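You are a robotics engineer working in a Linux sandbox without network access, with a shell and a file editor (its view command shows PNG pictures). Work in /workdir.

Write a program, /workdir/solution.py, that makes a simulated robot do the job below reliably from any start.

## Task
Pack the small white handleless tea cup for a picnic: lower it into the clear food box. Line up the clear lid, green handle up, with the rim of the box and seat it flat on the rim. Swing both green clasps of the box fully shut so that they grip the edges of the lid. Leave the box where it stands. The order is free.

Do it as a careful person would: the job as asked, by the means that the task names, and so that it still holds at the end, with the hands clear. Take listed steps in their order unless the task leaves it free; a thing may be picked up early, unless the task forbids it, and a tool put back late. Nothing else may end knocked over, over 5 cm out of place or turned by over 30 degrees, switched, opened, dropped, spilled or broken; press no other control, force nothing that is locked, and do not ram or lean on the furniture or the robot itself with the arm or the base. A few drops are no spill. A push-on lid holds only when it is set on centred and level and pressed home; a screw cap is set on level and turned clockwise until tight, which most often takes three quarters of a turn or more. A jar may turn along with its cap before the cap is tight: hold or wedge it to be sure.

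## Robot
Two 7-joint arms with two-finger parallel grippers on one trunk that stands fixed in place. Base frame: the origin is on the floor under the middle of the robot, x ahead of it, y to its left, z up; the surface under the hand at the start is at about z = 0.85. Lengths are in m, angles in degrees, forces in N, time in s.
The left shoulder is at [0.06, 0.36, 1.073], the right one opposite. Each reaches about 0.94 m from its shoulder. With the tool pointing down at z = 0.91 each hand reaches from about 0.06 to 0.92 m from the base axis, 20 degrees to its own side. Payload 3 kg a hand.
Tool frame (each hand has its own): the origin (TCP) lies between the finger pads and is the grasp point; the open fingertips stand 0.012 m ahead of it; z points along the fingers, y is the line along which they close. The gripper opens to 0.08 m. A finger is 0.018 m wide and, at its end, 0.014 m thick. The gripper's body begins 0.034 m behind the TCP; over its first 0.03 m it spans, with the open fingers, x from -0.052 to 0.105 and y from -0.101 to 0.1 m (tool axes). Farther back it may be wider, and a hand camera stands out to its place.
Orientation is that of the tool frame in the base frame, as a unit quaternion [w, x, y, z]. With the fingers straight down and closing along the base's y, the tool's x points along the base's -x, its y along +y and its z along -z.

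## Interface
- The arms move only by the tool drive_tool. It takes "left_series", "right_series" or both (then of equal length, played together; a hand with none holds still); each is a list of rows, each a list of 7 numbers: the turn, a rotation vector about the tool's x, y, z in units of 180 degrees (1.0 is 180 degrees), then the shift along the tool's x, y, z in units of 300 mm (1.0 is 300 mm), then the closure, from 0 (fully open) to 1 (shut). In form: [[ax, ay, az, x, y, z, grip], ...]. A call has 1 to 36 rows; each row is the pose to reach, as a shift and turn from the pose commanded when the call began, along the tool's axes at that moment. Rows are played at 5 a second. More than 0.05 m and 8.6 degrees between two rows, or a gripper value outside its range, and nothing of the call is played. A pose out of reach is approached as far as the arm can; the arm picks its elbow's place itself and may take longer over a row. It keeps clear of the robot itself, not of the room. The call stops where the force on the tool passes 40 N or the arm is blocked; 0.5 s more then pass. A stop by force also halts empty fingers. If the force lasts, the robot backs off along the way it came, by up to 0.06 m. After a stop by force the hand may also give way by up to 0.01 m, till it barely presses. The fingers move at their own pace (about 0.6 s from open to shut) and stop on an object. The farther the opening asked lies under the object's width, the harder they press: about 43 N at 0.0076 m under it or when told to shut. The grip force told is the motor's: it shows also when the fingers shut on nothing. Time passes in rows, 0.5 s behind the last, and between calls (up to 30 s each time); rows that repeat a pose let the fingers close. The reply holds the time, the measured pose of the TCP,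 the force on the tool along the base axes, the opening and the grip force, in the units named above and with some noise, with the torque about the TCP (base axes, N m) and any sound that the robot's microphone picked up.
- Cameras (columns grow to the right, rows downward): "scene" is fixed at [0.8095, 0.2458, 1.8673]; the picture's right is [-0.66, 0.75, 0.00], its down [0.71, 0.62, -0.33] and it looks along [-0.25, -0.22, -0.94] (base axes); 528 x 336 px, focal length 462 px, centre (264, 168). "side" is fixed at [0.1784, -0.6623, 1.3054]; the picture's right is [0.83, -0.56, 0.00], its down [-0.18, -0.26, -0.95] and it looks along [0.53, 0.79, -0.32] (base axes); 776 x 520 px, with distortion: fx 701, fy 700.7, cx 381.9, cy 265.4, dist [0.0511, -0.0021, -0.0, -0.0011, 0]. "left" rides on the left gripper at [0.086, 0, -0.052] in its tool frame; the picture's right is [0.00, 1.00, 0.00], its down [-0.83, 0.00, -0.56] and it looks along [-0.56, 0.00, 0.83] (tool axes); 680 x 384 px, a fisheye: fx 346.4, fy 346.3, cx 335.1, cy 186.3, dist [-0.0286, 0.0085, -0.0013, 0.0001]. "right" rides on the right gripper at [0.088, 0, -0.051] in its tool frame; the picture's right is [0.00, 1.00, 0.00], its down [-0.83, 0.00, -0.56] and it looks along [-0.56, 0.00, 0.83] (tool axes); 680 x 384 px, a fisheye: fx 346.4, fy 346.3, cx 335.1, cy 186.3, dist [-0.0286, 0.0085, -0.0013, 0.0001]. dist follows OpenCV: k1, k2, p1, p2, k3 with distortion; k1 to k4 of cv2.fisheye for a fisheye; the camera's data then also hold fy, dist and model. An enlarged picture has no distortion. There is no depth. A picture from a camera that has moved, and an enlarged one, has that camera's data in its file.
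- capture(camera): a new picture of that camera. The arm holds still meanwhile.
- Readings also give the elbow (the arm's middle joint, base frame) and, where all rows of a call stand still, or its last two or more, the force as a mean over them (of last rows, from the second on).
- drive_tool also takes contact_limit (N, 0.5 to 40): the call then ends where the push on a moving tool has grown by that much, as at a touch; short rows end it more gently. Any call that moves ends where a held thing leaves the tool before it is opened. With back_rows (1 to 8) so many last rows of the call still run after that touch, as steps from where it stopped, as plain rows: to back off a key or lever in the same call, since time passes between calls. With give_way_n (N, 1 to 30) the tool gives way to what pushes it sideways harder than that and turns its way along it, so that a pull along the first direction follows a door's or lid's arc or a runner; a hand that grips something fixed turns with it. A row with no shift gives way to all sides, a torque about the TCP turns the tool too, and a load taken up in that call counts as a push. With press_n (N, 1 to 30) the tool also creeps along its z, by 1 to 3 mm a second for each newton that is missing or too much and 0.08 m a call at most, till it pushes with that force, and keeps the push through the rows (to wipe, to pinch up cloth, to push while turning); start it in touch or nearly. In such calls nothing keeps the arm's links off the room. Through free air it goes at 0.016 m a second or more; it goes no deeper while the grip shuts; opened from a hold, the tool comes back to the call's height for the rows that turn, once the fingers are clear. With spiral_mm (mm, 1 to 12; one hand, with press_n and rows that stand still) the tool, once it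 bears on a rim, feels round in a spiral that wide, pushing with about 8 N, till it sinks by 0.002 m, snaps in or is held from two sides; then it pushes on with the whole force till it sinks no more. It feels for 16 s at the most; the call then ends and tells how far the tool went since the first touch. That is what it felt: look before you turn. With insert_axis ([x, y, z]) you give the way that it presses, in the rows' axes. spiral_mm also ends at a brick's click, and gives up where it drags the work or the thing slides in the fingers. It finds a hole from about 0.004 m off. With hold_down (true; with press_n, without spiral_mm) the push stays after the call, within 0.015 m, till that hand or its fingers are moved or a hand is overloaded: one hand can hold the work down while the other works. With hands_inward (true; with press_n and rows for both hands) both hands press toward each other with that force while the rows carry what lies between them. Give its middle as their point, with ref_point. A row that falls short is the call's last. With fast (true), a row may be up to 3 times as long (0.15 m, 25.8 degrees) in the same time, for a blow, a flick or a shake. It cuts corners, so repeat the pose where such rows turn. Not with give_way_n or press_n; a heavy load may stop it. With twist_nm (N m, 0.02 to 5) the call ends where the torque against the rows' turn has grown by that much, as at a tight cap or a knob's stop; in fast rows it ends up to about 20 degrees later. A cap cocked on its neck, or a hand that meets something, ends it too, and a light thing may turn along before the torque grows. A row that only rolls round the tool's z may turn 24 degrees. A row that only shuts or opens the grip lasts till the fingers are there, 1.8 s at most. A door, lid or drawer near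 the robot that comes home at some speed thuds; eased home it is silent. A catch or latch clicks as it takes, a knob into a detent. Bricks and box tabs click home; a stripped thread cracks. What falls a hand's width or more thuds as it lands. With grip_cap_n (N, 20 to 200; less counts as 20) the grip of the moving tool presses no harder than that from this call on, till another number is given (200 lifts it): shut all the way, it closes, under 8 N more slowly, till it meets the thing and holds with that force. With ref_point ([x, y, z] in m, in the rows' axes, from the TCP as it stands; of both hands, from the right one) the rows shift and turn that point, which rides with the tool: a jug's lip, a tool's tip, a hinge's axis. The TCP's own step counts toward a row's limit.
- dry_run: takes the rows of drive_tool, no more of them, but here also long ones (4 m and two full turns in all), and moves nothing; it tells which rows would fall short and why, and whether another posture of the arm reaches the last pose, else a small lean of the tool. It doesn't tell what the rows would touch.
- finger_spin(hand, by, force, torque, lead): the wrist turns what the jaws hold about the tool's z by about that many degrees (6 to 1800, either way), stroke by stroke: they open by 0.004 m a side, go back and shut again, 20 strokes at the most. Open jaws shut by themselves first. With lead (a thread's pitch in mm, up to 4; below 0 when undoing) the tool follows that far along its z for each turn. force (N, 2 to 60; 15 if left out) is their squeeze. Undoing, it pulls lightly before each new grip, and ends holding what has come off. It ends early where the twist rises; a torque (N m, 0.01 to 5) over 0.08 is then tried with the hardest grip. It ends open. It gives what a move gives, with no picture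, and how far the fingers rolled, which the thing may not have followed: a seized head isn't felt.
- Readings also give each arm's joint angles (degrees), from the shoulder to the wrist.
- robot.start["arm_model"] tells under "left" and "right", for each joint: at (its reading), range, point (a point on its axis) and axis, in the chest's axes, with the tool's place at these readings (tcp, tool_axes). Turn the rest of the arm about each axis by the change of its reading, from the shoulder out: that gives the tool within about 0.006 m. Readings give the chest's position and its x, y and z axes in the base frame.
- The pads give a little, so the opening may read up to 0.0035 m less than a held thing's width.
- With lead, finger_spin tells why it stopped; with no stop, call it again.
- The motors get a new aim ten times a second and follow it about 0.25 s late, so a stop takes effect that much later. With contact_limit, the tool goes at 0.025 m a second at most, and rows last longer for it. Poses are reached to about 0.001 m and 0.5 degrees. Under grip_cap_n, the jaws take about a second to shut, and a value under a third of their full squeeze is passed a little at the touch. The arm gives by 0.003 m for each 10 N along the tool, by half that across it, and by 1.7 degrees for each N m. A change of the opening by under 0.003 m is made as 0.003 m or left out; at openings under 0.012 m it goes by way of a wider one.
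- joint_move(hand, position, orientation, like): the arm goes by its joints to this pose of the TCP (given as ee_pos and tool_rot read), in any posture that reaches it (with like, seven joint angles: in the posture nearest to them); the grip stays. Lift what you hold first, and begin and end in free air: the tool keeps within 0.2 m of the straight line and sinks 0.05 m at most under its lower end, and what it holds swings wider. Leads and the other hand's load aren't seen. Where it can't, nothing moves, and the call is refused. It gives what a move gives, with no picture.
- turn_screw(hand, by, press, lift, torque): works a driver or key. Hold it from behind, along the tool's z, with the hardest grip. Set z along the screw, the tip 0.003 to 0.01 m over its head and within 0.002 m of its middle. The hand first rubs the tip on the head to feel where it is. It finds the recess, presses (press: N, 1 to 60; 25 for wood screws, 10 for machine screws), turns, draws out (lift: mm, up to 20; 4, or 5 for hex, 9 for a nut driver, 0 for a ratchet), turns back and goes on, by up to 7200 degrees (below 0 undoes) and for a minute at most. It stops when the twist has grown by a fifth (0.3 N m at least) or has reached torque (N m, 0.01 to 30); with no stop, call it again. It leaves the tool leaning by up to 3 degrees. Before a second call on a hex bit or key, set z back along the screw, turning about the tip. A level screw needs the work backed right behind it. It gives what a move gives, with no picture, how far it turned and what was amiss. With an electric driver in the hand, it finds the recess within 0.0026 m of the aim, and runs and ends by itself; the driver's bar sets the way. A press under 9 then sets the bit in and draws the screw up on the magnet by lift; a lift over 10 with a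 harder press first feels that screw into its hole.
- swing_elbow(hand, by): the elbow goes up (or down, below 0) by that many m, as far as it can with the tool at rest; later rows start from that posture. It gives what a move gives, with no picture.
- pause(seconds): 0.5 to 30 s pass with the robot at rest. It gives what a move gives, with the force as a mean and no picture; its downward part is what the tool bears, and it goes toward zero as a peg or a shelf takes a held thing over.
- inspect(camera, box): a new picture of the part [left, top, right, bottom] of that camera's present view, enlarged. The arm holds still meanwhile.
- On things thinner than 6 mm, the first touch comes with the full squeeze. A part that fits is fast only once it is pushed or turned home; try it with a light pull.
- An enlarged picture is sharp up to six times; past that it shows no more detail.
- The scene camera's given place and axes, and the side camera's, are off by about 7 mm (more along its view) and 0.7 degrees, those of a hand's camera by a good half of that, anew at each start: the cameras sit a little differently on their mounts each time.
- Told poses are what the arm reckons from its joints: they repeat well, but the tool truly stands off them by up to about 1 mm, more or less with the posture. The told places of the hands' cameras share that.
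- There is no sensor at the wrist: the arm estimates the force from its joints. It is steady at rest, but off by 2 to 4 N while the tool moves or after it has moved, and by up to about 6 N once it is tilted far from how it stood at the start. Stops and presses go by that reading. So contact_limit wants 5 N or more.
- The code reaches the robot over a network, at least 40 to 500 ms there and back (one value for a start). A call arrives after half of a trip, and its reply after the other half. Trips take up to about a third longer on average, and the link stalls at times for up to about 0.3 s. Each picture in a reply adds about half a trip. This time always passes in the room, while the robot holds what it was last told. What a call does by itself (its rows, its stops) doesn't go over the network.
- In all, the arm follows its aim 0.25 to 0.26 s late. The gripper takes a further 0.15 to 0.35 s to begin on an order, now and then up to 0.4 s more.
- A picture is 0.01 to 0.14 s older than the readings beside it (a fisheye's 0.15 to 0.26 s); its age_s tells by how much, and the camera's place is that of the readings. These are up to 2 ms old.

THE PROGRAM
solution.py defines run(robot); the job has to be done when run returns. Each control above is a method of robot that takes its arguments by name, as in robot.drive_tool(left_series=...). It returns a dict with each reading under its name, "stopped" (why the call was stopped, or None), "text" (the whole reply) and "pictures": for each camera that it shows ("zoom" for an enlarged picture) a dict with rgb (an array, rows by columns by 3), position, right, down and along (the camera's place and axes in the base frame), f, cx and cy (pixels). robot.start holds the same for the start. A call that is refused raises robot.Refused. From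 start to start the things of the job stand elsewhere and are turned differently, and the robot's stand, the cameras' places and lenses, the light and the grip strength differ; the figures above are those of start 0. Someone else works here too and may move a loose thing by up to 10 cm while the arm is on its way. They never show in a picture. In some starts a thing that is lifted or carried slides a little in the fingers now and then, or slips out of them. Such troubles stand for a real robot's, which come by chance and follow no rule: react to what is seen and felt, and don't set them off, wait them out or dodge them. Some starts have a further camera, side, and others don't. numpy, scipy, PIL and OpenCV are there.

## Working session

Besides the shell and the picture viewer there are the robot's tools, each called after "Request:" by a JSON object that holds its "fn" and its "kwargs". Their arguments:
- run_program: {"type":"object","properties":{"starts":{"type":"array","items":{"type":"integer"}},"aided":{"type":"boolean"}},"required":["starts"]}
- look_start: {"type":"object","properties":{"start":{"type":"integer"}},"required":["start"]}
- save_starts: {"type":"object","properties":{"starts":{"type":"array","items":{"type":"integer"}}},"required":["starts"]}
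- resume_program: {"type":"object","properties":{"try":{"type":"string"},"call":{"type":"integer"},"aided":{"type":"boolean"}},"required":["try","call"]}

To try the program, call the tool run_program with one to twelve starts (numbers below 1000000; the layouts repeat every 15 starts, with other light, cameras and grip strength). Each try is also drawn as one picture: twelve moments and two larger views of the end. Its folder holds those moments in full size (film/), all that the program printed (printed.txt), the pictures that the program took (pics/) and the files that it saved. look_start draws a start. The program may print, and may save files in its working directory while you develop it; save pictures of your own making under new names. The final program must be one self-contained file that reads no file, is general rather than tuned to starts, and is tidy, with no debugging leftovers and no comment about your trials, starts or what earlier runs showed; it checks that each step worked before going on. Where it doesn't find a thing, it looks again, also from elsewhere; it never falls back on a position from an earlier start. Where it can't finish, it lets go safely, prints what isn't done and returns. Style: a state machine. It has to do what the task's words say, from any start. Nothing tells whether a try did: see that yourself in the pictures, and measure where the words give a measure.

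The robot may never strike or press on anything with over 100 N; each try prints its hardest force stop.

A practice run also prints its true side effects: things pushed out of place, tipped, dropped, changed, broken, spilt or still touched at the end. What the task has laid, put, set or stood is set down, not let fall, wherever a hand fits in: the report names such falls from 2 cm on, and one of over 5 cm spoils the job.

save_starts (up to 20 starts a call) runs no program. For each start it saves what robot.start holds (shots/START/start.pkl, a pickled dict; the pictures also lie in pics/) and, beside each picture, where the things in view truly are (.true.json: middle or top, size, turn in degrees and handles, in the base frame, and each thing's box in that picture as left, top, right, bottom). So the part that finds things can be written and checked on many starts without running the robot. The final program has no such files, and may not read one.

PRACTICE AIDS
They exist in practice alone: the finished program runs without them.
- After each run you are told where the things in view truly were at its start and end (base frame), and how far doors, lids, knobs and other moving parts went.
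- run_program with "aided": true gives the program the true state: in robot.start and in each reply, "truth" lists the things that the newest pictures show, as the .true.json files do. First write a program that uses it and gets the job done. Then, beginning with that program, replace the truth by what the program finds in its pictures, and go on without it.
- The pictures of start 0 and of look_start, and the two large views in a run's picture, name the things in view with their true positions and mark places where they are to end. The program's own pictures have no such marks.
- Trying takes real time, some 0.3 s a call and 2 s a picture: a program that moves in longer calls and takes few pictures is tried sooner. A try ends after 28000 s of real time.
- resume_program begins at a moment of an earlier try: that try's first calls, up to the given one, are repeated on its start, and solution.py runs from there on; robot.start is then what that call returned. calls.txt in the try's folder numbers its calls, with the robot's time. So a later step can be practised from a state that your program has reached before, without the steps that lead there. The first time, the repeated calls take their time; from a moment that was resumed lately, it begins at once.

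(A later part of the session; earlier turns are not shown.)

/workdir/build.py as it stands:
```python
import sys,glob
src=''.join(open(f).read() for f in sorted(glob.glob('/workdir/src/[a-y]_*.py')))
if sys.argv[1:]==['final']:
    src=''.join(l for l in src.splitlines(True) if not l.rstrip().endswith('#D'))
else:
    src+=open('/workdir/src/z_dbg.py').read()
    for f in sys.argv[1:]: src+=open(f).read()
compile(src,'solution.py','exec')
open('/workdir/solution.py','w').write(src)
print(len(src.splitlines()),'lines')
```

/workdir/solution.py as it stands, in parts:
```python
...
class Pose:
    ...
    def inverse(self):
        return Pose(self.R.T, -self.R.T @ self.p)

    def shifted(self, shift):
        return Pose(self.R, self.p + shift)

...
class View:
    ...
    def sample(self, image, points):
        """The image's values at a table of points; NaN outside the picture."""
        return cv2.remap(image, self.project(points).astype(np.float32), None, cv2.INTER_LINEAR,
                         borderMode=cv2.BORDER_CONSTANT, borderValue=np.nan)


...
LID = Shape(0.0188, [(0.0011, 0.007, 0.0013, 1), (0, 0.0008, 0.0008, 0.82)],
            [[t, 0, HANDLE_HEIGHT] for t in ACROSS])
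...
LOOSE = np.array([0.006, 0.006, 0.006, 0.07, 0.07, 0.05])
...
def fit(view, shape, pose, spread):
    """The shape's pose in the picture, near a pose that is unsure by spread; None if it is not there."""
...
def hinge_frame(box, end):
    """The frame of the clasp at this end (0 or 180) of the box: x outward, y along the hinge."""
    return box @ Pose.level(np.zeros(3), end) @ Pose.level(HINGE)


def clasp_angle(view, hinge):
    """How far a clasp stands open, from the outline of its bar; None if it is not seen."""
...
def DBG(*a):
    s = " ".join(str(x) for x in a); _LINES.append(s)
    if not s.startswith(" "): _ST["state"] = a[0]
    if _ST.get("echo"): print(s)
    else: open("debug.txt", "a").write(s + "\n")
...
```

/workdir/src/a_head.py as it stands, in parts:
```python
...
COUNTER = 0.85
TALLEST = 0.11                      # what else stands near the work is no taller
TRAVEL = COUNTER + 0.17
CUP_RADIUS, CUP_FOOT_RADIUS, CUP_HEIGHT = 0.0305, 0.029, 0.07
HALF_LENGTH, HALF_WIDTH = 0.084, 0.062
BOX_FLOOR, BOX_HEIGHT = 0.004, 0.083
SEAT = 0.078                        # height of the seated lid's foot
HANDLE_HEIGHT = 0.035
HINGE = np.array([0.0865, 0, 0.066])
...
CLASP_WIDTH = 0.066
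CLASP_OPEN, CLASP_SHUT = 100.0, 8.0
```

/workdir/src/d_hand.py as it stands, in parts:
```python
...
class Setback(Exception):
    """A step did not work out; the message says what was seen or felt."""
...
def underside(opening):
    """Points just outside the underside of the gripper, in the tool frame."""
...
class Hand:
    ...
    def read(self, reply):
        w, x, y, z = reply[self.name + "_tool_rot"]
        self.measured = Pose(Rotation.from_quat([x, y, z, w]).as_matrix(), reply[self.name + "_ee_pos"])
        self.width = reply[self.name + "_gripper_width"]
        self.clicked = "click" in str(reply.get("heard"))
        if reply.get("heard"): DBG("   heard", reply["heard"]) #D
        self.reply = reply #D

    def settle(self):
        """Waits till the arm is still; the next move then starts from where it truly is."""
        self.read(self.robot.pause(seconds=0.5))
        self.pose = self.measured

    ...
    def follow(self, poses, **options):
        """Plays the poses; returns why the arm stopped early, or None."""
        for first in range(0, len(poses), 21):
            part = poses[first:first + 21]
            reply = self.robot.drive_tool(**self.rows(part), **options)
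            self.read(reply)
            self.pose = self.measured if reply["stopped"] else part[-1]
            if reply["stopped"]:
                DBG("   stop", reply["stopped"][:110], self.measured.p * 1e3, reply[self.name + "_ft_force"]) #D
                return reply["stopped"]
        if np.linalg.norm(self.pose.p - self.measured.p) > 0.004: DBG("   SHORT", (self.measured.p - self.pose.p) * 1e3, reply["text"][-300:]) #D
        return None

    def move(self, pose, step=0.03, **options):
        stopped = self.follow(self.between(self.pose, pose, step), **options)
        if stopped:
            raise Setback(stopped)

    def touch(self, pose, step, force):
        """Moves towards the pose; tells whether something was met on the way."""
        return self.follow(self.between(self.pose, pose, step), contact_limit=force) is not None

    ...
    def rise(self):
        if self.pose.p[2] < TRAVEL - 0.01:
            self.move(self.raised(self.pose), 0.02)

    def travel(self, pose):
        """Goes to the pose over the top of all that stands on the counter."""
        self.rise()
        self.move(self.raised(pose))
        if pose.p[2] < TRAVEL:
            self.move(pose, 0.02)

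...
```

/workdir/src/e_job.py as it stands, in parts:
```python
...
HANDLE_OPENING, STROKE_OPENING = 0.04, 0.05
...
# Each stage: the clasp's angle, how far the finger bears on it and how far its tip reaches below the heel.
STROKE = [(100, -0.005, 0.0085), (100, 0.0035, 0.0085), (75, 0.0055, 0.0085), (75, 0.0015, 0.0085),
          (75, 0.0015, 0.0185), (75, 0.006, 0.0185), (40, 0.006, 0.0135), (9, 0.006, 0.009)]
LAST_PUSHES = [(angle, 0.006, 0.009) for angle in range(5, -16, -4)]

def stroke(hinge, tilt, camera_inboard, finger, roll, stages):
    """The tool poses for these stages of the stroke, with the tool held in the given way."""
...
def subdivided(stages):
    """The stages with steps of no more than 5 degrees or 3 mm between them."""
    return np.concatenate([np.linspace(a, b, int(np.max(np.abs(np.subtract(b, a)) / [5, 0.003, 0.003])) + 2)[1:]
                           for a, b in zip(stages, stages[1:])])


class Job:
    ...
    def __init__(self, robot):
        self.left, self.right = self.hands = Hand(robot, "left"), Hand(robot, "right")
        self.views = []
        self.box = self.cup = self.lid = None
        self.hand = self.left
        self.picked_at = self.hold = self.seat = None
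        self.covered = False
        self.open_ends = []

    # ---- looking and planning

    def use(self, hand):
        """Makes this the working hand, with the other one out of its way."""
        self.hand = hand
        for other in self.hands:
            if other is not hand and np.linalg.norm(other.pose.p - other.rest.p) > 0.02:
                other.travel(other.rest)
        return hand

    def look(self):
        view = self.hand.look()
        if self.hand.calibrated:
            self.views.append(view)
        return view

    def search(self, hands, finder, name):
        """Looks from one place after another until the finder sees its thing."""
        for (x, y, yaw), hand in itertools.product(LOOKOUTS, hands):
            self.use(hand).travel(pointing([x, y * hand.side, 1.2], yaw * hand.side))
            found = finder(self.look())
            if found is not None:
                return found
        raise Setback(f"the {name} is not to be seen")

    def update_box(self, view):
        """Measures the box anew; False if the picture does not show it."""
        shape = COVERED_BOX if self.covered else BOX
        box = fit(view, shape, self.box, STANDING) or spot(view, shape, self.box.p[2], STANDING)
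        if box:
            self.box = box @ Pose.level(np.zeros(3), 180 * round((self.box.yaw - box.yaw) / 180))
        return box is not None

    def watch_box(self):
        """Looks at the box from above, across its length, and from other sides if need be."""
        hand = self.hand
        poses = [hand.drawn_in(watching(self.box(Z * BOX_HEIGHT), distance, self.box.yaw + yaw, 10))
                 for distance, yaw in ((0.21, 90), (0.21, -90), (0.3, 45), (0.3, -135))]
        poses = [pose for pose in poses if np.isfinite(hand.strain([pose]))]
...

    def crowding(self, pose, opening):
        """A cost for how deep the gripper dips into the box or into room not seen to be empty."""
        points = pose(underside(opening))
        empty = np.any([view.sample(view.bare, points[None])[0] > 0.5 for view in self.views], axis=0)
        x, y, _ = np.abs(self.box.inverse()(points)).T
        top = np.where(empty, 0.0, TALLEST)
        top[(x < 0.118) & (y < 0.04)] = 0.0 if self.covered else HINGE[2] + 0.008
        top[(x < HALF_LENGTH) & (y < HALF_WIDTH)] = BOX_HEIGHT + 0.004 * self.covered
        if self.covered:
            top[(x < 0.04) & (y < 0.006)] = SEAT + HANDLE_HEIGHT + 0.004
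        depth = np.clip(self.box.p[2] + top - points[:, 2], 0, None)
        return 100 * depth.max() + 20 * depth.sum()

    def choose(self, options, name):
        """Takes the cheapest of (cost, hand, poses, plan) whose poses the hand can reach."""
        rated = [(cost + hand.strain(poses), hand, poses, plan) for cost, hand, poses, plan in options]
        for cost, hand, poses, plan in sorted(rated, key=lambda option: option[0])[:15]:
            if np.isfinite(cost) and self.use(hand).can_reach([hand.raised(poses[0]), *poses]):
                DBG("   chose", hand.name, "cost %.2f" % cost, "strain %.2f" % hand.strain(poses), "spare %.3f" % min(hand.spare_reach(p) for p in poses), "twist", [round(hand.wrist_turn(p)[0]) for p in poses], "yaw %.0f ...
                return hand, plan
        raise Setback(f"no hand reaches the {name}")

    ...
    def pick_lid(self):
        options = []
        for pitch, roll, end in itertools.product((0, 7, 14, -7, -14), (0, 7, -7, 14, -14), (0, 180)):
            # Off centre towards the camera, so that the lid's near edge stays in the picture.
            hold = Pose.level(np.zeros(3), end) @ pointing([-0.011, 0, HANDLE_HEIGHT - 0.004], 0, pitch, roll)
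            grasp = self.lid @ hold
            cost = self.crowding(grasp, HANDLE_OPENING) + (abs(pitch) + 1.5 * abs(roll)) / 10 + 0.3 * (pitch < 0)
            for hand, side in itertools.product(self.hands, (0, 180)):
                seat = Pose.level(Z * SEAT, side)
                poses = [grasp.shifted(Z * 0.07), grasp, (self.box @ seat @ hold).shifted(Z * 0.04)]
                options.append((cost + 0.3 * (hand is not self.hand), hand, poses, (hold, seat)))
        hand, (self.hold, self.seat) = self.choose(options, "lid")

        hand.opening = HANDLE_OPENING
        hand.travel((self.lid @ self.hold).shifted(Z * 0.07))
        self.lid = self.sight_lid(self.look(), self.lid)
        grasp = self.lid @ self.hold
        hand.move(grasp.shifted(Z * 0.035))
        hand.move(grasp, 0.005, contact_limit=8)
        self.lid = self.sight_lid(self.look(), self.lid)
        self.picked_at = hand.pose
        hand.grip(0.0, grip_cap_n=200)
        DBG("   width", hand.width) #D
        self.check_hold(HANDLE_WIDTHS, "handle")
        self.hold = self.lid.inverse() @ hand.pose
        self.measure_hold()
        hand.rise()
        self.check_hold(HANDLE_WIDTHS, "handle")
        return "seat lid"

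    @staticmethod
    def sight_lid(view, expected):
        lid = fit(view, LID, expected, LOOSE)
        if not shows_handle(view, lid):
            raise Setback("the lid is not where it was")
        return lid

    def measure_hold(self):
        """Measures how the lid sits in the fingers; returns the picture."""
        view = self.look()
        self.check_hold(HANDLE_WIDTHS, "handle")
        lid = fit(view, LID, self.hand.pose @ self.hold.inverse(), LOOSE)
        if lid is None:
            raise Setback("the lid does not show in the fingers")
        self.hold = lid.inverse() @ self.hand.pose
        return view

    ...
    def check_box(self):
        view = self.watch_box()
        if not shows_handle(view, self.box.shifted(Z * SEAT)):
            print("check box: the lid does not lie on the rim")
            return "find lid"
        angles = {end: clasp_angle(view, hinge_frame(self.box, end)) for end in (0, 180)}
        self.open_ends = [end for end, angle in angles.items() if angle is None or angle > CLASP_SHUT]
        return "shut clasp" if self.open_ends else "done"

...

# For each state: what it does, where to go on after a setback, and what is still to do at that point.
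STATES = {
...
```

Request:
{"fn": "resume_program", "kwargs": {"try": "014_start4", "call": 100, "aided": true}}

```text
start 4: the program ran to its end; ended at 193 s after 39 calls; force stops 0; side effects: none; picture: runs/022_start4/film.png
truly, at the start (base frame, m): small tea cup middle [0.635, 0.311, 0.885], turned 112.0 degrees; clear food box middle [0.632, 0.18, 0.891], turned 87.0 degrees; clear box lid middle [0.563, -0.075, 0.869], turned 140.0 degrees; clear box top [0.632, 0.18, 0.933], turned 87.0 degrees; green box clasp middle [0.529, 0.185, 0.913], turned to 100.0 degrees (shut 0.0, open 150.0); green box clasp middle [0.735, 0.175, 0.913], turned to 100.0 degrees (shut 0.0, open 150.0); lunch plate middle [0.85, -0.02, 0.862], turned -90.0 degrees
truly, at the end (base frame, m): small tea cup middle [0.627, 0.182, 0.889], turned 154.0 degrees; clear food box middle [0.627, 0.181, 0.891], turned 87.0 degrees; clear box lid middle [0.628, 0.181, 0.947], turned 87.0 degrees; clear box top [0.627, 0.181, 0.933], turned 87.0 degrees; green box clasp middle [0.541, 0.185, 0.932], turned to 0.1 degrees (shut 0.0, open 150.0); green box clasp middle [0.714, 0.176, 0.932], turned to 0.0 degrees (shut 0.0, open 150.0); mug middle [0.81, 0.18, 0.897], turned 110.0 degrees; plastic board middle [0.82, 0.43, 0.855], turned -88.0 degrees; teaspoon middle [0.89, 0.24, 0.857], turned -5.0 degrees; lunch plate middle [0.85, -0.02, 0.862], turned -90.0 degrees
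truly, parts that move: green box clasp turns from 0 (shut) to 150 (open) degrees: 100 at the start, 100 to 100 on the way, 100 at the end; green box clasp turns from 0 (shut) to 150 (open) degrees: 100 at the start, 100 to 100 on the way, 100 at the end; green box clasp turns from 0 (shut) to 150 (open) degrees: 100 at the start, 100 to 100 on the way, 100 at the end; green box clasp turns from 0 (shut) to 150 (open) degrees: 100.1 at the start, 100.1 to 100.1 on the way, 100.1 at the end; green box clasp turns from 0 (shut) to 150 (open) degrees: 88.1 at the start, 0 to 88.1 on the way, 0 at the end; top drawer unit drawer slides from 0 (shut) to 663 (open) mm: 0 at the start, 0 to 0 on the way, 0 at the end; green box clasp turns from 0 (shut) to 150 (open) degrees: 100.1 at the start, 100.1 to 100.1 on the way, 100.1 at the end; green box clasp turns from 0 (shut) to 150 (open) degrees: 51.6 at the start, 51.6 to 51.6 on the way, 51.6 at the end
start box [0.632, 0.18, 0.891] 87.0 0 clasps [100.0, 100.0] F [-0.3, 0.7, -0.4]  err [0. 0. 0.]
== left 180 (8, True, -1, 0) (0, -4)
   stop stopped in row 12 (left hand): the force on the tool changed by as much as was asked; the commanded pose now l [759.2 203.7 912.2] [0.9, 0.9, 0.9]
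BLOCKED [0.8 0.3 5.9]
75.0 box [0.627, 0.18, 0.891] 87.0 0 clasps [100.1, 88.1] F [2.0, 1.8, 0.5]  err [-0.  -0.1  0.1]
75.0 box [0.626, 0.181, 0.891] 87.0 0 clasps [100.1, 86.7] F [1.9, 0.9, -0.1]  err [-0.   0.5 -0.2]
40.0 box [0.624, 0.18, 0.891] 87.0 0 clasps [100.1, 51.6] F [0.1, -0.1, 0.0]  err [ 1.  -0.1 -0.2]
9.0 box [0.624, 0.181, 0.891] 87.0 0 clasps [100.1, 18.9] F [0.9, 1.2, -1.0]  err [ 0.9 -0.2 -0.3]
5 box [0.624, 0.181, 0.891] 87.0 0 clasps [100.1, 14.9] F [0.7, 1.2, -0.6]  err [0.8 0.2 0.5]
1 box [0.624, 0.181, 0.891] 87.0 0 clasps [100.1, 8.7] F [1.3, 1.2, -0.4]  err [0.2 0.  0. ]
   heard click
-3 box [0.624, 0.181, 0.891] 87.0 0 clasps [100.1, 0.1] F [1.2, 1.8, -0.1] click err [ 0.3  0.4 -0.4]
== right 0 (22, True, 1, 0) (3, 4)
75.0 box [0.627, 0.18, 0.891] 87.0 0 clasps [70.4, 0.0] F [-1.2, -0.1, -0.9]  err [-0.1 -0.3  0.4]
75.0 box [0.627, 0.18, 0.891] 87.0 0 clasps [70.8, 0.0] F [-1.0, 0.1, -0.8]  err [-0.1 -0.4 -0.2]
40.0 box [0.627, 0.181, 0.891] 87.0 0 clasps [34.9, 0.0] F [0.5, 0.2, -0.9]  err [-0.  -0.1 -0.1]
   heard click
9.0 box [0.627, 0.181, 0.891] 87.0 0 clasps [0.1, 0.0] F [-0.1, 0.2, -0.4] click err [ 0.2 -0.2 -0.6]
```

```bash
cd /workdir; python3 - <<'E'
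p='src/e_job.py'; s=open(p).read()
a=s.index('STROKE = ['); b=s.index('LAST_PUSHES')
s=s[:a]+'''STROKE = [(100, -0.005, 0.006), (100, 0.0035, 0.006), (75, 0.0055, 0.006), (75, 0.0015, 0.006),
          (75, 0.0015, 0.016), (75, 0.006, 0.016), (40, 0.006, 0.0125), (13, 0.006, 0.009)]
'''+s[b:]
s=s.replace("range(5, -16, -4)]","range(9, -12, -4)]")

a=s.index('    def crowding'); b=s.index('    def choose')
s=s[:a]+'''    def crowding(self, pose, opening, clutter=True):
        """A cost for how much of the gripper dips into the box or into room not seen to be empty."""
        points = pose(underside(opening))
        x, y, z = np.abs(self.box.inverse()(points)).T
        top = np.zeros(len(points))
        top[(x < 0.118) & (y < 0.04)] = 0.0 if self.covered else HINGE[2] + 0.008
        top[(x < HALF_LENGTH) & (y < HALF_WIDTH)] = BOX_HEIGHT + 0.004 * self.covered
        if self.covered:
            top[(x < 0.04) & (y < 0.006)] = SEAT + HANDLE_HEIGHT + 0.004
        cost = 1000 * np.clip(top - z, 0, None).sum()
        if clutter:
            empty = np.any([view.sample(view.bare, points[None])[0] > 0.5 for view in self.views], axis=0)
            cost += 20 * np.clip(CLUTTER_HEIGHT - z[~empty & (points[:, 0] > CLUTTER_FROM)], 0, 0.01).sum()
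        return cost

'''+s[b:]
s=s.replace("cost = self.crowding(grasp, HANDLE_OPENING) + (abs(pitch) + 1.5 * abs(roll)) / 10 + 0.3 * (pitch < 0)",
"cost = self.crowding(grasp, HANDLE_OPENING, False) + (abs(pitch) + 1.5 * abs(roll)) / 10")
s=s.replace('''        self.lid = self.sight_lid(self.look(), self.lid)
        grasp = self.lid @ self.hold
        hand.move(grasp.shifted(Z * 0.035))
        hand.move(grasp, 0.005, contact_limit=8)
        self.lid = self.sight_lid(self.look(), self.lid)
''','''        self.sight_lid()
        grasp = self.lid @ self.hold
        hand.move(grasp.shifted(Z * 0.035))
        hand.move(grasp, 0.005, contact_limit=8)
        self.sight_lid()
''')
a=s.index('    @staticmethod\n    def sight_lid'); b=s.index('    def measure_hold')
s=s[:a]+'''    def sight_lid(self):
        self.lid = fit(self.look(), LID, self.lid, LOOSE)
        if self.lid is None:
            raise Setback("the lid is not where it was")

'''+s[b:]
a=s.index('        angles = {end'); b=s.index('# For each state')
s=s[:a]+'''        self.open_ends = []
        for end in (0, 180):
            angle = clasp_angle(view, hinge_frame(self.box, end))
            if angle is None or angle > CLASP_SHUT * (2 if end in self.clicked_ends else 1):
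                self.open_ends.append(end)
        return "shut clasp" if self.open_ends else "done"

    def shut_clasp(self):
        # The far clasp first: its stroke edges the box away from what stands behind it.
        end = max(self.open_ends, key=lambda end: hinge_frame(self.box, end).p[0])
        options = []
        for style in itertools.product((8, 15, 22), (True, False), (1, -1), (0, 10, -10)):
            poses = stroke(hinge_frame(self.box, end), *style, [STROKE[0], STROKE[-1]])
            cost = self.crowding(poses[0], STROKE_OPENING) + abs(style[0] - 15) / 14 + abs(style[3]) / 5
            options += [(cost + 0.3 * (hand is not self.hand), hand, poses, style) for hand in self.hands]
        watcher = self.hand
        hand, style = self.choose(options, "clasp")
        if hand is not watcher:
            self.watch_box()

        hinge = hinge_frame(self.box, end)
        start, = stroke(hinge, *style, STROKE[:1])
        hand.opening = STROKE_OPENING
        hand.travel(start.shifted(Z * 0.06))
        if clasp_angle(self.look(), hinge) is None:
            raise Setback("the clasp is not where it was")
        if hand.touch(start, 0.005, 7):
            short = hand.pose.p[2] - start.p[2]
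            if short > 0.004:
                raise Setback("something is in the way beside the clasp")
            hinge = hinge.shifted(Z * (short + 0.001))
        hand.settle()
        DBG("   at clasp", (hand.pose.p - start.p) * 1e3) #D
        self.clicked_ends.discard(end)
        for stages in (subdivided(STROKE), *([push] for push in LAST_PUSHES)):
            stopped = hand.follow(stroke(hinge, *style, stages), contact_limit=15)
            DBG("   step", stages[-1][0]) #D
            if hand.clicked:
                self.clicked_ends.add(end)
            if stopped or hand.clicked:
                break
        hand.move(hand.pose.shifted(hinge.R @ X * 0.007))
        hand.rise()
        return "check box"


'''+s[b:]
s=s.replace("        self.open_ends = []\n\n    # ---- looking","        self.open_ends, self.clicked_ends = [], set()\n\n    # ---- looking")
open(p,'w').write(s)
p='src/a_head.py'; s=open(p).read()
s=s.replace("TALLEST = 0.11                      # what else stands near the work is no taller\n","CLUTTER_FROM, CLUTTER_HEIGHT = 0.66, 0.097  # other things stand at the back of the counter\n")
s=s.replace("CLASP_OPEN, CLASP_SHUT = 100.0, 8.0","CLASP_SHUT = 7.0")
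open(p,'w').write(s)
p='src/d_hand.py'; s=open(p).read()
s=s.replace('''        for first in range(0, len(poses), 21):
            part = poses[first:first + 21]''','''        for first in range(0, len(poses), 21):
            part = poses[first:first + 21]''')
open(p,'w').write(s)
E
grep -n "CLASP_OPEN\|TALLEST" src/*; python3 build.py; python3 -c "
import solution as S; print(len(S.subdivided(S.STROKE)))"
```

```text
965 lines
31
```

Request:
{"fn": "run_program", "kwargs": {"starts": [0,1,2,3,4,5,6,7], "aided": true}}

```text
start 0: the program ran to its end; ended at 227 s after 131 calls; force stops 0; side effects: none; picture: runs/023_start0/film.png
truly, at the start (base frame, m): small tea cup middle [0.676, 0.275, 0.885], turned 34.0 degrees; clear food box middle [0.642, 0.108, 0.891], turned 165.0 degrees; clear box lid middle [0.685, -0.167, 0.869], turned -177.0 degrees; clear box top [0.642, 0.108, 0.933], turned 165.0 degrees; green box clasp middle [0.615, 0.009, 0.913], turned to 100.0 degrees (shut 0.0, open 150.0); green box clasp middle [0.669, 0.207, 0.913], turned to 100.0 degrees (shut 0.0, open 150.0); lunch plate middle [0.9, -0.02, 0.862], turned -90.0 degrees
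truly, at the end (base frame, m): small tea cup middle [0.642, 0.11, 0.889], turned -11.0 degrees; clear food box middle [0.642, 0.109, 0.891], turned 165.0 degrees; clear box lid middle [0.642, 0.108, 0.947], turned 165.0 degrees; clear box top [0.642, 0.109, 0.933], turned 165.0 degrees; green box clasp middle [0.62, 0.025, 0.932], turned to 0.1 degrees (shut 0.0, open 150.0); green box clasp middle [0.664, 0.192, 0.932], turned to -0.0 degrees (shut 0.0, open 150.0)
truly, parts that move: green box clasp turns from 0 (shut) to 150 (open) degrees: 100 at the start, 100 to 100 on the way, 100 at the end; green box clasp turns from 0 (shut) to 150 (open) degrees: 100 at the start, 100 to 100 on the way, 100 at the end; top drawer unit drawer slides from 0 (shut) to 663 (open) mm: 0 at the start, 0 to 0 on the way, 0 at the end; kettle switch turns from 0 (shut) to 14 (open) degrees: 0 at the start, 0 to 0 on the way, 0 at the end; second drawer unit drawer slides from 0 (shut) to 663 (open) mm: 0 at the start, 0 to 0 on the way, 0 at the end; green box clasp turns from 0 (shut) to 150 (open) degrees: 100 at the start, 0.1 to 100.1 on the way, 0.1 at the end; green box clasp turns from 0 (shut) to 150 (open) degrees: 100 at the start, 100 to 100.1 on the way, 100.1 at the end; green box clasp turns from 0 (shut) to 150 (open) degrees: 100.1 at the start, 100.1 to 100.1 on the way, 100.1 at the end
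The cup is packed, the lid is seated and both clasps are shut.

start 1: the program ran to its end; ended at 207 s after 129 calls; force stops 0; side effects: none; picture: runs/023_start1/film.png
truly, at the start (base frame, m): small tea cup middle [0.574, 0.367, 0.885], turned -90.0 degrees; clear food box middle [0.561, 0.079, 0.891], turned 179.0 degrees; clear box lid middle [0.572, -0.207, 0.869], turned -11.0 degrees; clear box top [0.561, 0.079, 0.933], turned 179.0 degrees; green box clasp middle [0.559, -0.024, 0.913], turned to 100.0 degrees (shut 0.0, open 150.0); green box clasp middle [0.563, 0.182, 0.913], turned to 100.0 degrees (shut 0.0, open 150.0)
truly, at the end (base frame, m): small tea cup middle [0.562, 0.079, 0.889], turned -92.0 degrees; clear food box middle [0.561, 0.079, 0.891], turned 179.0 degrees; clear box lid middle [0.562, 0.079, 0.947], turned -2.0 degrees; clear box top [0.561, 0.079, 0.933], turned 179.0 degrees; green box clasp middle [0.559, -0.007, 0.932], turned to 0.1 degrees (shut 0.0, open 150.0); green box clasp middle [0.564, 0.166, 0.932], turned to 0.0 degrees (shut 0.0, open 150.0)
truly, parts that move: green box clasp turns from 0 (shut) to 150 (open) degrees: 100 at the start, 100 to 100 on the way, 100 at the end; green box clasp turns from 0 (shut) to 150 (open) degrees: 100 at the start, 100 to 100 on the way, 100 at the end; top drawer unit drawer slides from 0 (shut) to 663 (open) mm: 0 at the start, 0 to 0 on the way, 0 at the end; right pot cupboard door turns from 0 (shut) to 108 (open) degrees: 0 at the start, 0 to 0 on the way, 0 at the end; second drawer unit drawer slides from 0 (shut) to 663 (open) mm: 0 at the start, 0 to 0 on the way, 0 at the end; green box clasp turns from 0 (shut) to 150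 (open) degrees: 100 at the start, 0.1 to 100 on the way, 0.1 at the end; green box clasp turns from 0 (shut) to 150 (open) degrees: 100 at the start, 100 to 100 on the way, 100 at the end; green box clasp turns from 0 (shut) to 150 (open) degrees: 100.1 at the start, 100.1 to 100.1 on the way, 100.1 at the end
The cup is packed, the lid is seated and both clasps are shut.

start 2: the program ran to its end; ended at 270 s after 146 calls; force stops 0; side effects: none; picture: runs/023_start2/film.png
truly, at the start (base frame, m): small tea cup middle [0.58, 0.189, 0.885], turned 139.0 degrees; clear food box middle [0.603, 0.021, 0.891], turned -163.0 degrees; clear box lid middle [0.669, -0.186, 0.869], turned -171.0 degrees; clear box top [0.603, 0.021, 0.933], turned -163.0 degrees; green box clasp middle [0.633, -0.077, 0.913], turned to 100.0 degrees (shut 0.0, open 150.0); green box clasp middle [0.573, 0.119, 0.913], turned to 100.0 degrees (shut 0.0, open 150.0)
truly, at the end (base frame, m): small tea cup middle [0.604, 0.021, 0.889], turned -27.0 degrees; clear food box middle [0.603, 0.021, 0.891], turned -163.0 degrees; clear box lid middle [0.604, 0.021, 0.947], turned -163.0 degrees; clear box top [0.603, 0.021, 0.933], turned -163.0 degrees; green box clasp middle [0.629, -0.062, 0.932], turned to 0.0 degrees (shut 0.0, open 150.0); green box clasp middle [0.577, 0.103, 0.932], turned to -0.0 degrees (shut 0.0, open 150.0)
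truly, parts that move: green box clasp turns from 0 (shut) to 150 (open) degrees: 100 at the start, 0 to 100.1 on the way, 0 at the end; green box clasp turns from 0 (shut) to 150 (open) degrees: 100 at the start, 6.4 to 100 on the way, 6.4 at the end; top drawer unit drawer slides from 0 (shut) to 663 (open) mm: 0 at the start, 0 to 0 on the way, 0 at the end; kettle switch turns from 0 (shut) to 14 (open) degrees: 0 at the start, 0 to 0 on the way, 0 at the end; second drawer unit drawer slides from 0 (shut) to 663 (open) mm: 0 at the start, 0 to 0 on the way, 0 at the end; green box clasp turns from 0 (shut) to 150 (open) degrees: 100.1 at the start, 100.1 to 100.1 on the way, 100.1 at the end; green box clasp turns from 0 (shut) to 150 (open) degrees: 55.4 at the start, 0.1 to 55.4 on the way, 0.1 at the end; green box clasp turns from 0 (shut) to 150 (open) degrees: 100.1 at the start, 100.1 to 100.1 on the way, 100.1 at the end
pick cup: the cup is not where it was
The cup is packed, the lid is seated and both clasps are shut.

start 3: the program ran to its end; ended at 203 s after 138 calls; force stops 0; side effects: none; picture: runs/023_start3/film.png
truly, at the start (base frame, m): small tea cup middle [0.591, 0.328, 0.885], turned 176.0 degrees; clear food box middle [0.621, 0.183, 0.891], turned 161.0 degrees; clear box lid middle [0.616, -0.102, 0.869], turned -106.0 degrees; clear box top [0.621, 0.183, 0.933], turned 161.0 degrees; green box clasp middle [0.587, 0.086, 0.913], turned to 100.0 degrees (shut 0.0, open 150.0); green box clasp middle [0.655, 0.28, 0.913], turned to 100.0 degrees (shut 0.0, open 150.0)
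truly, at the end (base frame, m): small tea cup middle [0.62, 0.173, 0.889], turned -174.0 degrees; clear food box middle [0.619, 0.174, 0.891], turned 161.0 degrees; clear box lid middle [0.619, 0.174, 0.947], turned 161.0 degrees; clear box top [0.619, 0.174, 0.933], turned 161.0 degrees; green box clasp middle [0.59, 0.092, 0.932], turned to -0.0 degrees (shut 0.0, open 150.0); green box clasp middle [0.647, 0.255, 0.932], turned to 0.0 degrees (shut 0.0, open 150.0)
truly, parts that move: green box clasp turns from 0 (shut) to 150 (open) degrees: 100 at the start, 100 to 100 on the way, 100 at the end; green box clasp turns from 0 (shut) to 150 (open) degrees: 100 at the start, 100 to 100 on the way, 100 at the end; top drawer unit drawer slides from 0 (shut) to 663 (open) mm: 0 at the start, 0 to 0 on the way, 0 at the end; second drawer unit drawer slides from 0 (shut) to 663 (open) mm: 0 at the start, 0 to 0 on the way, 0 at the end; green box clasp turns from 0 (shut) to 150 (open) degrees: 100 at the start, 100 to 125.7 on the way, 125.7 at the end; green box clasp turns from 0 (shut) to 150 (open) degrees: 100.1 at the start, 100.1 to 100.1 on the way, 100.1 at the end; green box clasp turns from 0 (shut) to 150 (open) degrees: 82.9 at the start, 82.9 to 82.9 on the way, 82.9 at the end; green box clasp turns from 0 (shut) to 150 (open) degrees: 100.1 at the start, 100.1 to 100.1 on the way, 100.1 at the end
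The cup is packed, the lid is seated and both clasps are shut.

start 4: the program ran to its end; ended at 204 s after 139 calls; force stops 0; side effects: none; picture: runs/023_start4/film.png
truly, at the start (base frame, m): small tea cup middle [0.635, 0.311, 0.885], turned 112.0 degrees; clear food box middle [0.632, 0.18, 0.891], turned 87.0 degrees; clear box lid middle [0.563, -0.075, 0.869], turned 140.0 degrees; clear box top [0.632, 0.18, 0.933], turned 87.0 degrees; green box clasp middle [0.529, 0.185, 0.913], turned to 100.0 degrees (shut 0.0, open 150.0); green box clasp middle [0.735, 0.175, 0.913], turned to 100.0 degrees (shut 0.0, open 150.0); lunch plate middle [0.85, -0.02, 0.862], turned -90.0 degrees
truly, at the end (base frame, m): small tea cup middle [0.627, 0.18, 0.889], turned -12.0 degrees; clear food box middle [0.627, 0.18, 0.891], turned 87.0 degrees; clear box lid middle [0.627, 0.18, 0.947], turned -93.0 degrees; clear box top [0.627, 0.18, 0.933], turned 87.0 degrees; green box clasp middle [0.541, 0.185, 0.932], turned to 0.1 degrees (shut 0.0, open 150.0); green box clasp middle [0.713, 0.176, 0.932], turned to -0.0 degrees (shut 0.0, open 150.0)
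truly, parts that move: green box clasp turns from 0 (shut) to 150 (open) degrees: 100 at the start, 100 to 100.1 on the way, 100.1 at the end; green box clasp turns from 0 (shut) to 150 (open) degrees: 100 at the start, 95.7 to 123 on the way, 95.7 at the end; top drawer unit drawer slides from 0 (shut) to 663 (open) mm: 0 at the start, 0 to 0 on the way, 0 at the end; kettle switch turns from 0 (shut) to 14 (open) degrees: 0 at the start, 0 to 0 on the way, 0 at the end; second drawer unit drawer slides from 0 (shut) to 663 (open) mm: 0 at the start, 0 to 0 on the way, 0 at the end; green box clasp turns from 0 (shut) to 150 (open) degrees: 100.1 at the start, 100.1 to 100.1 on the way, 100.1 at the end; green box clasp turns from 0 (shut) to 150 (open) degrees: 100.1 at the start, 100.1 to 100.1 on the way, 100.1 at the end; green box clasp turns from 0 (shut) to 150 (open) degrees: 63.8 at the start, 63.8 to 63.8 on the way, 63.8 at the end
shut clasp: something is in the way beside the clasp
The cup is packed, the lid is seated and both clasps are shut.

start 5: the program ran to its end; ended at 224 s after 135 calls; force stops 0; side effects: none; picture: runs/023_start5/film.png
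truly, at the start (base frame, m): small tea cup middle [0.73, 0.152, 0.885], turned -30.0 degrees; clear food box middle [0.616, -0.002, 0.891], turned 179.0 degrees; clear box lid middle [0.59, -0.241, 0.869], turned 38.0 degrees; clear box top [0.616, -0.002, 0.933], turned 179.0 degrees; green box clasp middle [0.614, -0.105, 0.913], turned to 100.0 degrees (shut 0.0, open 150.0); green box clasp middle [0.618, 0.101, 0.913], turned to 100.0 degrees (shut 0.0, open 150.0); mug middle [0.86, 0.13, 0.897], turned 110.0 degrees; plastic board middle [0.87, 0.38, 0.855], turned -88.0 degrees; lid middle [1.035, 0.24, 0.949], turned -70.0 degrees; teaspoon middle [0.94, 0.19, 0.857], turned -5.0 degrees
truly, at the end (base frame, m): small tea cup middle [0.614, -0.002, 0.889], turned 119.0 degrees; clear food box middle [0.616, -0.001, 0.891], turned 179.0 degrees; clear box lid middle [0.616, -0.001, 0.947], turned -1.0 degrees; clear box top [0.616, -0.001, 0.933], turned 179.0 degrees; green box clasp middle [0.615, -0.087, 0.932], turned to 0.0 degrees (shut 0.0, open 150.0); green box clasp middle [0.617, 0.085, 0.932], turned to 0.0 degrees (shut 0.0, open 150.0)
truly, parts that move: green box clasp turns from 0 (shut) to 150 (open) degrees: 100 at the start, 100 to 100 on the way, 100 at the end; green box clasp turns from 0 (shut) to 150 (open) degrees: 100 at the start, 100 to 100.1 on the way, 100.1 at the end; top drawer unit drawer slides from 0 (shut) to 663 (open) mm: 0 at the start, 0 to 0 on the way, 0 at the end; second drawer unit drawer slides from 0 (shut) to 663 (open) mm: 0 at the start, 0 to 0 on the way, 0 at the end; green box clasp turns from 0 (shut) to 150 (open) degrees: 100 at the start, 100 to 100.1 on the way, 100.1 at the end; green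 box clasp turns from 0 (shut) to 150 (open) degrees: 100.1 at the start, 100.1 to 100.1 on the way, 100.1 at the end; green box clasp turns from 0 (shut) to 150 (open) degrees: 53.4 at the start, 0.1 to 53.4 on the way, 0.1 at the end; green box clasp turns from 0 (shut) to 150 (open) degrees: 58.6 at the start, 0 to 58.6 on the way, 0 at the end
The cup is packed, the lid is seated and both clasps are shut.

start 6: the program ran to its end; ended at 317 s after 193 calls; force stops 0; side effects: none; picture: runs/023_start6/film.png
truly, at the start (base frame, m): small tea cup middle [0.531, 0.29, 0.885], turned -38.0 degrees; clear food box middle [0.616, 0.077, 0.891], turned -140.0 degrees; clear box lid middle [0.526, -0.147, 0.869], turned -3.0 degrees; clear box top [0.616, 0.077, 0.933], turned -140.0 degrees; green box clasp middle [0.682, -0.002, 0.913], turned to 100.0 degrees (shut 0.0, open 150.0); green box clasp middle [0.55, 0.155, 0.913], turned to 100.0 degrees (shut 0.0, open 150.0); plastic board middle [0.82, 0.43, 0.855], turned -88.0 degrees; mug middle [0.81, 0.18, 0.897], turned 110.0 degrees; lunch plate middle [0.85, -0.02, 0.862], turned -90.0 degrees
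truly, at the end (base frame, m): small tea cup middle [0.618, 0.074, 0.889], turned -179.0 degrees; clear food box middle [0.617, 0.076, 0.891], turned -140.0 degrees; clear box lid middle [0.617, 0.075, 0.947], turned 40.0 degrees; clear box top [0.617, 0.076, 0.933], turned -140.0 degrees; green box clasp middle [0.672, 0.009, 0.932], turned to 0.0 degrees (shut 0.0, open 150.0); green box clasp middle [0.562, 0.142, 0.932], turned to -0.0 degrees (shut 0.0, open 150.0)
truly, parts that move: green box clasp turns from 0 (shut) to 150 (open) degrees: 100 at the start, 100 to 100 on the way, 100 at the end; green box clasp turns from 0 (shut) to 150 (open) degrees: 100 at the start, 100 to 100 on the way, 100 at the end; top drawer unit drawer slides from 0 (shut) to 663 (open) mm: 0 at the start, 0 to 0 on the way, 0 at the end; right pot cupboard door turns from 0 (shut) to 108 (open) degrees: 0 at the start, 0 to 0 on the way, 0 at the end; second drawer unit drawer slides from 0 (shut) to 663 (open) mm: 0 at the start, 0 to 0 on the way, 0 at the end; green box clasp turns from 0 (shut) to 150 (open) degrees: 61 at the start, 61 to 61 on the way, 61 at the end; green box clasp turns from 0 (shut) to 150 (open) degrees: 100.1 at the start, 100.1 to 100.1 on the way, 100.1 at the end; green box clasp turns from 0 (shut) to 150 (open) degrees: 14.6 at the start, 0.1 to 14.6 on the way, 0.1 at the end
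pick lid: the lid is not where it was
check box: the box was not where it had been
The cup is packed, the lid is seated and both clasps are shut.

start 7: the program ran to its end; ended at 194 s after 133 calls; force stops 0; side effects: none; picture: runs/023_start7/film.png
truly, at the start (base frame, m): small tea cup middle [0.581, 0.355, 0.885], turned 96.0 degrees; clear food box middle [0.648, 0.207, 0.891], turned 97.0 degrees; clear box lid middle [0.636, -0.186, 0.869], turned -19.0 degrees; clear box top [0.648, 0.207, 0.933], turned 97.0 degrees; green box clasp middle [0.546, 0.194, 0.913], turned to 100.0 degrees (shut 0.0, open 150.0); green box clasp middle [0.75, 0.219, 0.913], turned to 100.0 degrees (shut 0.0, open 150.0)
truly, at the end (base frame, m): small tea cup middle [0.647, 0.207, 0.889], turned 74.0 degrees; clear food box middle [0.648, 0.207, 0.891], turned 97.0 degrees; clear box lid middle [0.648, 0.207, 0.947], turned 97.0 degrees; clear box top [0.648, 0.207, 0.933], turned 97.0 degrees; green box clasp middle [0.563, 0.196, 0.932], turned to -0.0 degrees (shut 0.0, open 150.0); green box clasp middle [0.734, 0.218, 0.932], turned to 0.0 degrees (shut 0.0, open 150.0)
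truly, parts that move: green box clasp turns from 0 (shut) to 150 (open) degrees: 100 at the start, 0 to 100 on the way, -0 at the end; green box clasp turns from 0 (shut) to 150 (open) degrees: 100 at the start, 100 to 100 on the way, 100 at the end; top drawer unit drawer slides from 0 (shut) to 663 (open) mm: 0 at the start, 0 to 0 on the way, 0 at the end; right pot cupboard door turns from 0 (shut) to 108 (open) degrees: 0 at the start, 0 to 0 on the way, 0 at the end; second drawer unit drawer slides from 0 (shut) to 663 (open) mm: 0 at the start, 0 to 0 on the way, 0 at the end; green box clasp turns from 0 (shut) to 150 (open) degrees: 100.1 at the start, 100.1 to 100.1 on the way, 100.1 at the end; green box clasp turns from 0 (shut) to 150 (open) degrees: 61.4 at the start, 0.1 to 61.4 on the way, 0.1 at the end; green box clasp turns from 0 (shut) to 150 (open) degrees: 0 at the start, 0 to 0 on the way, 0 at the end
The cup is packed, the lid is seated and both clasps are shut.
```

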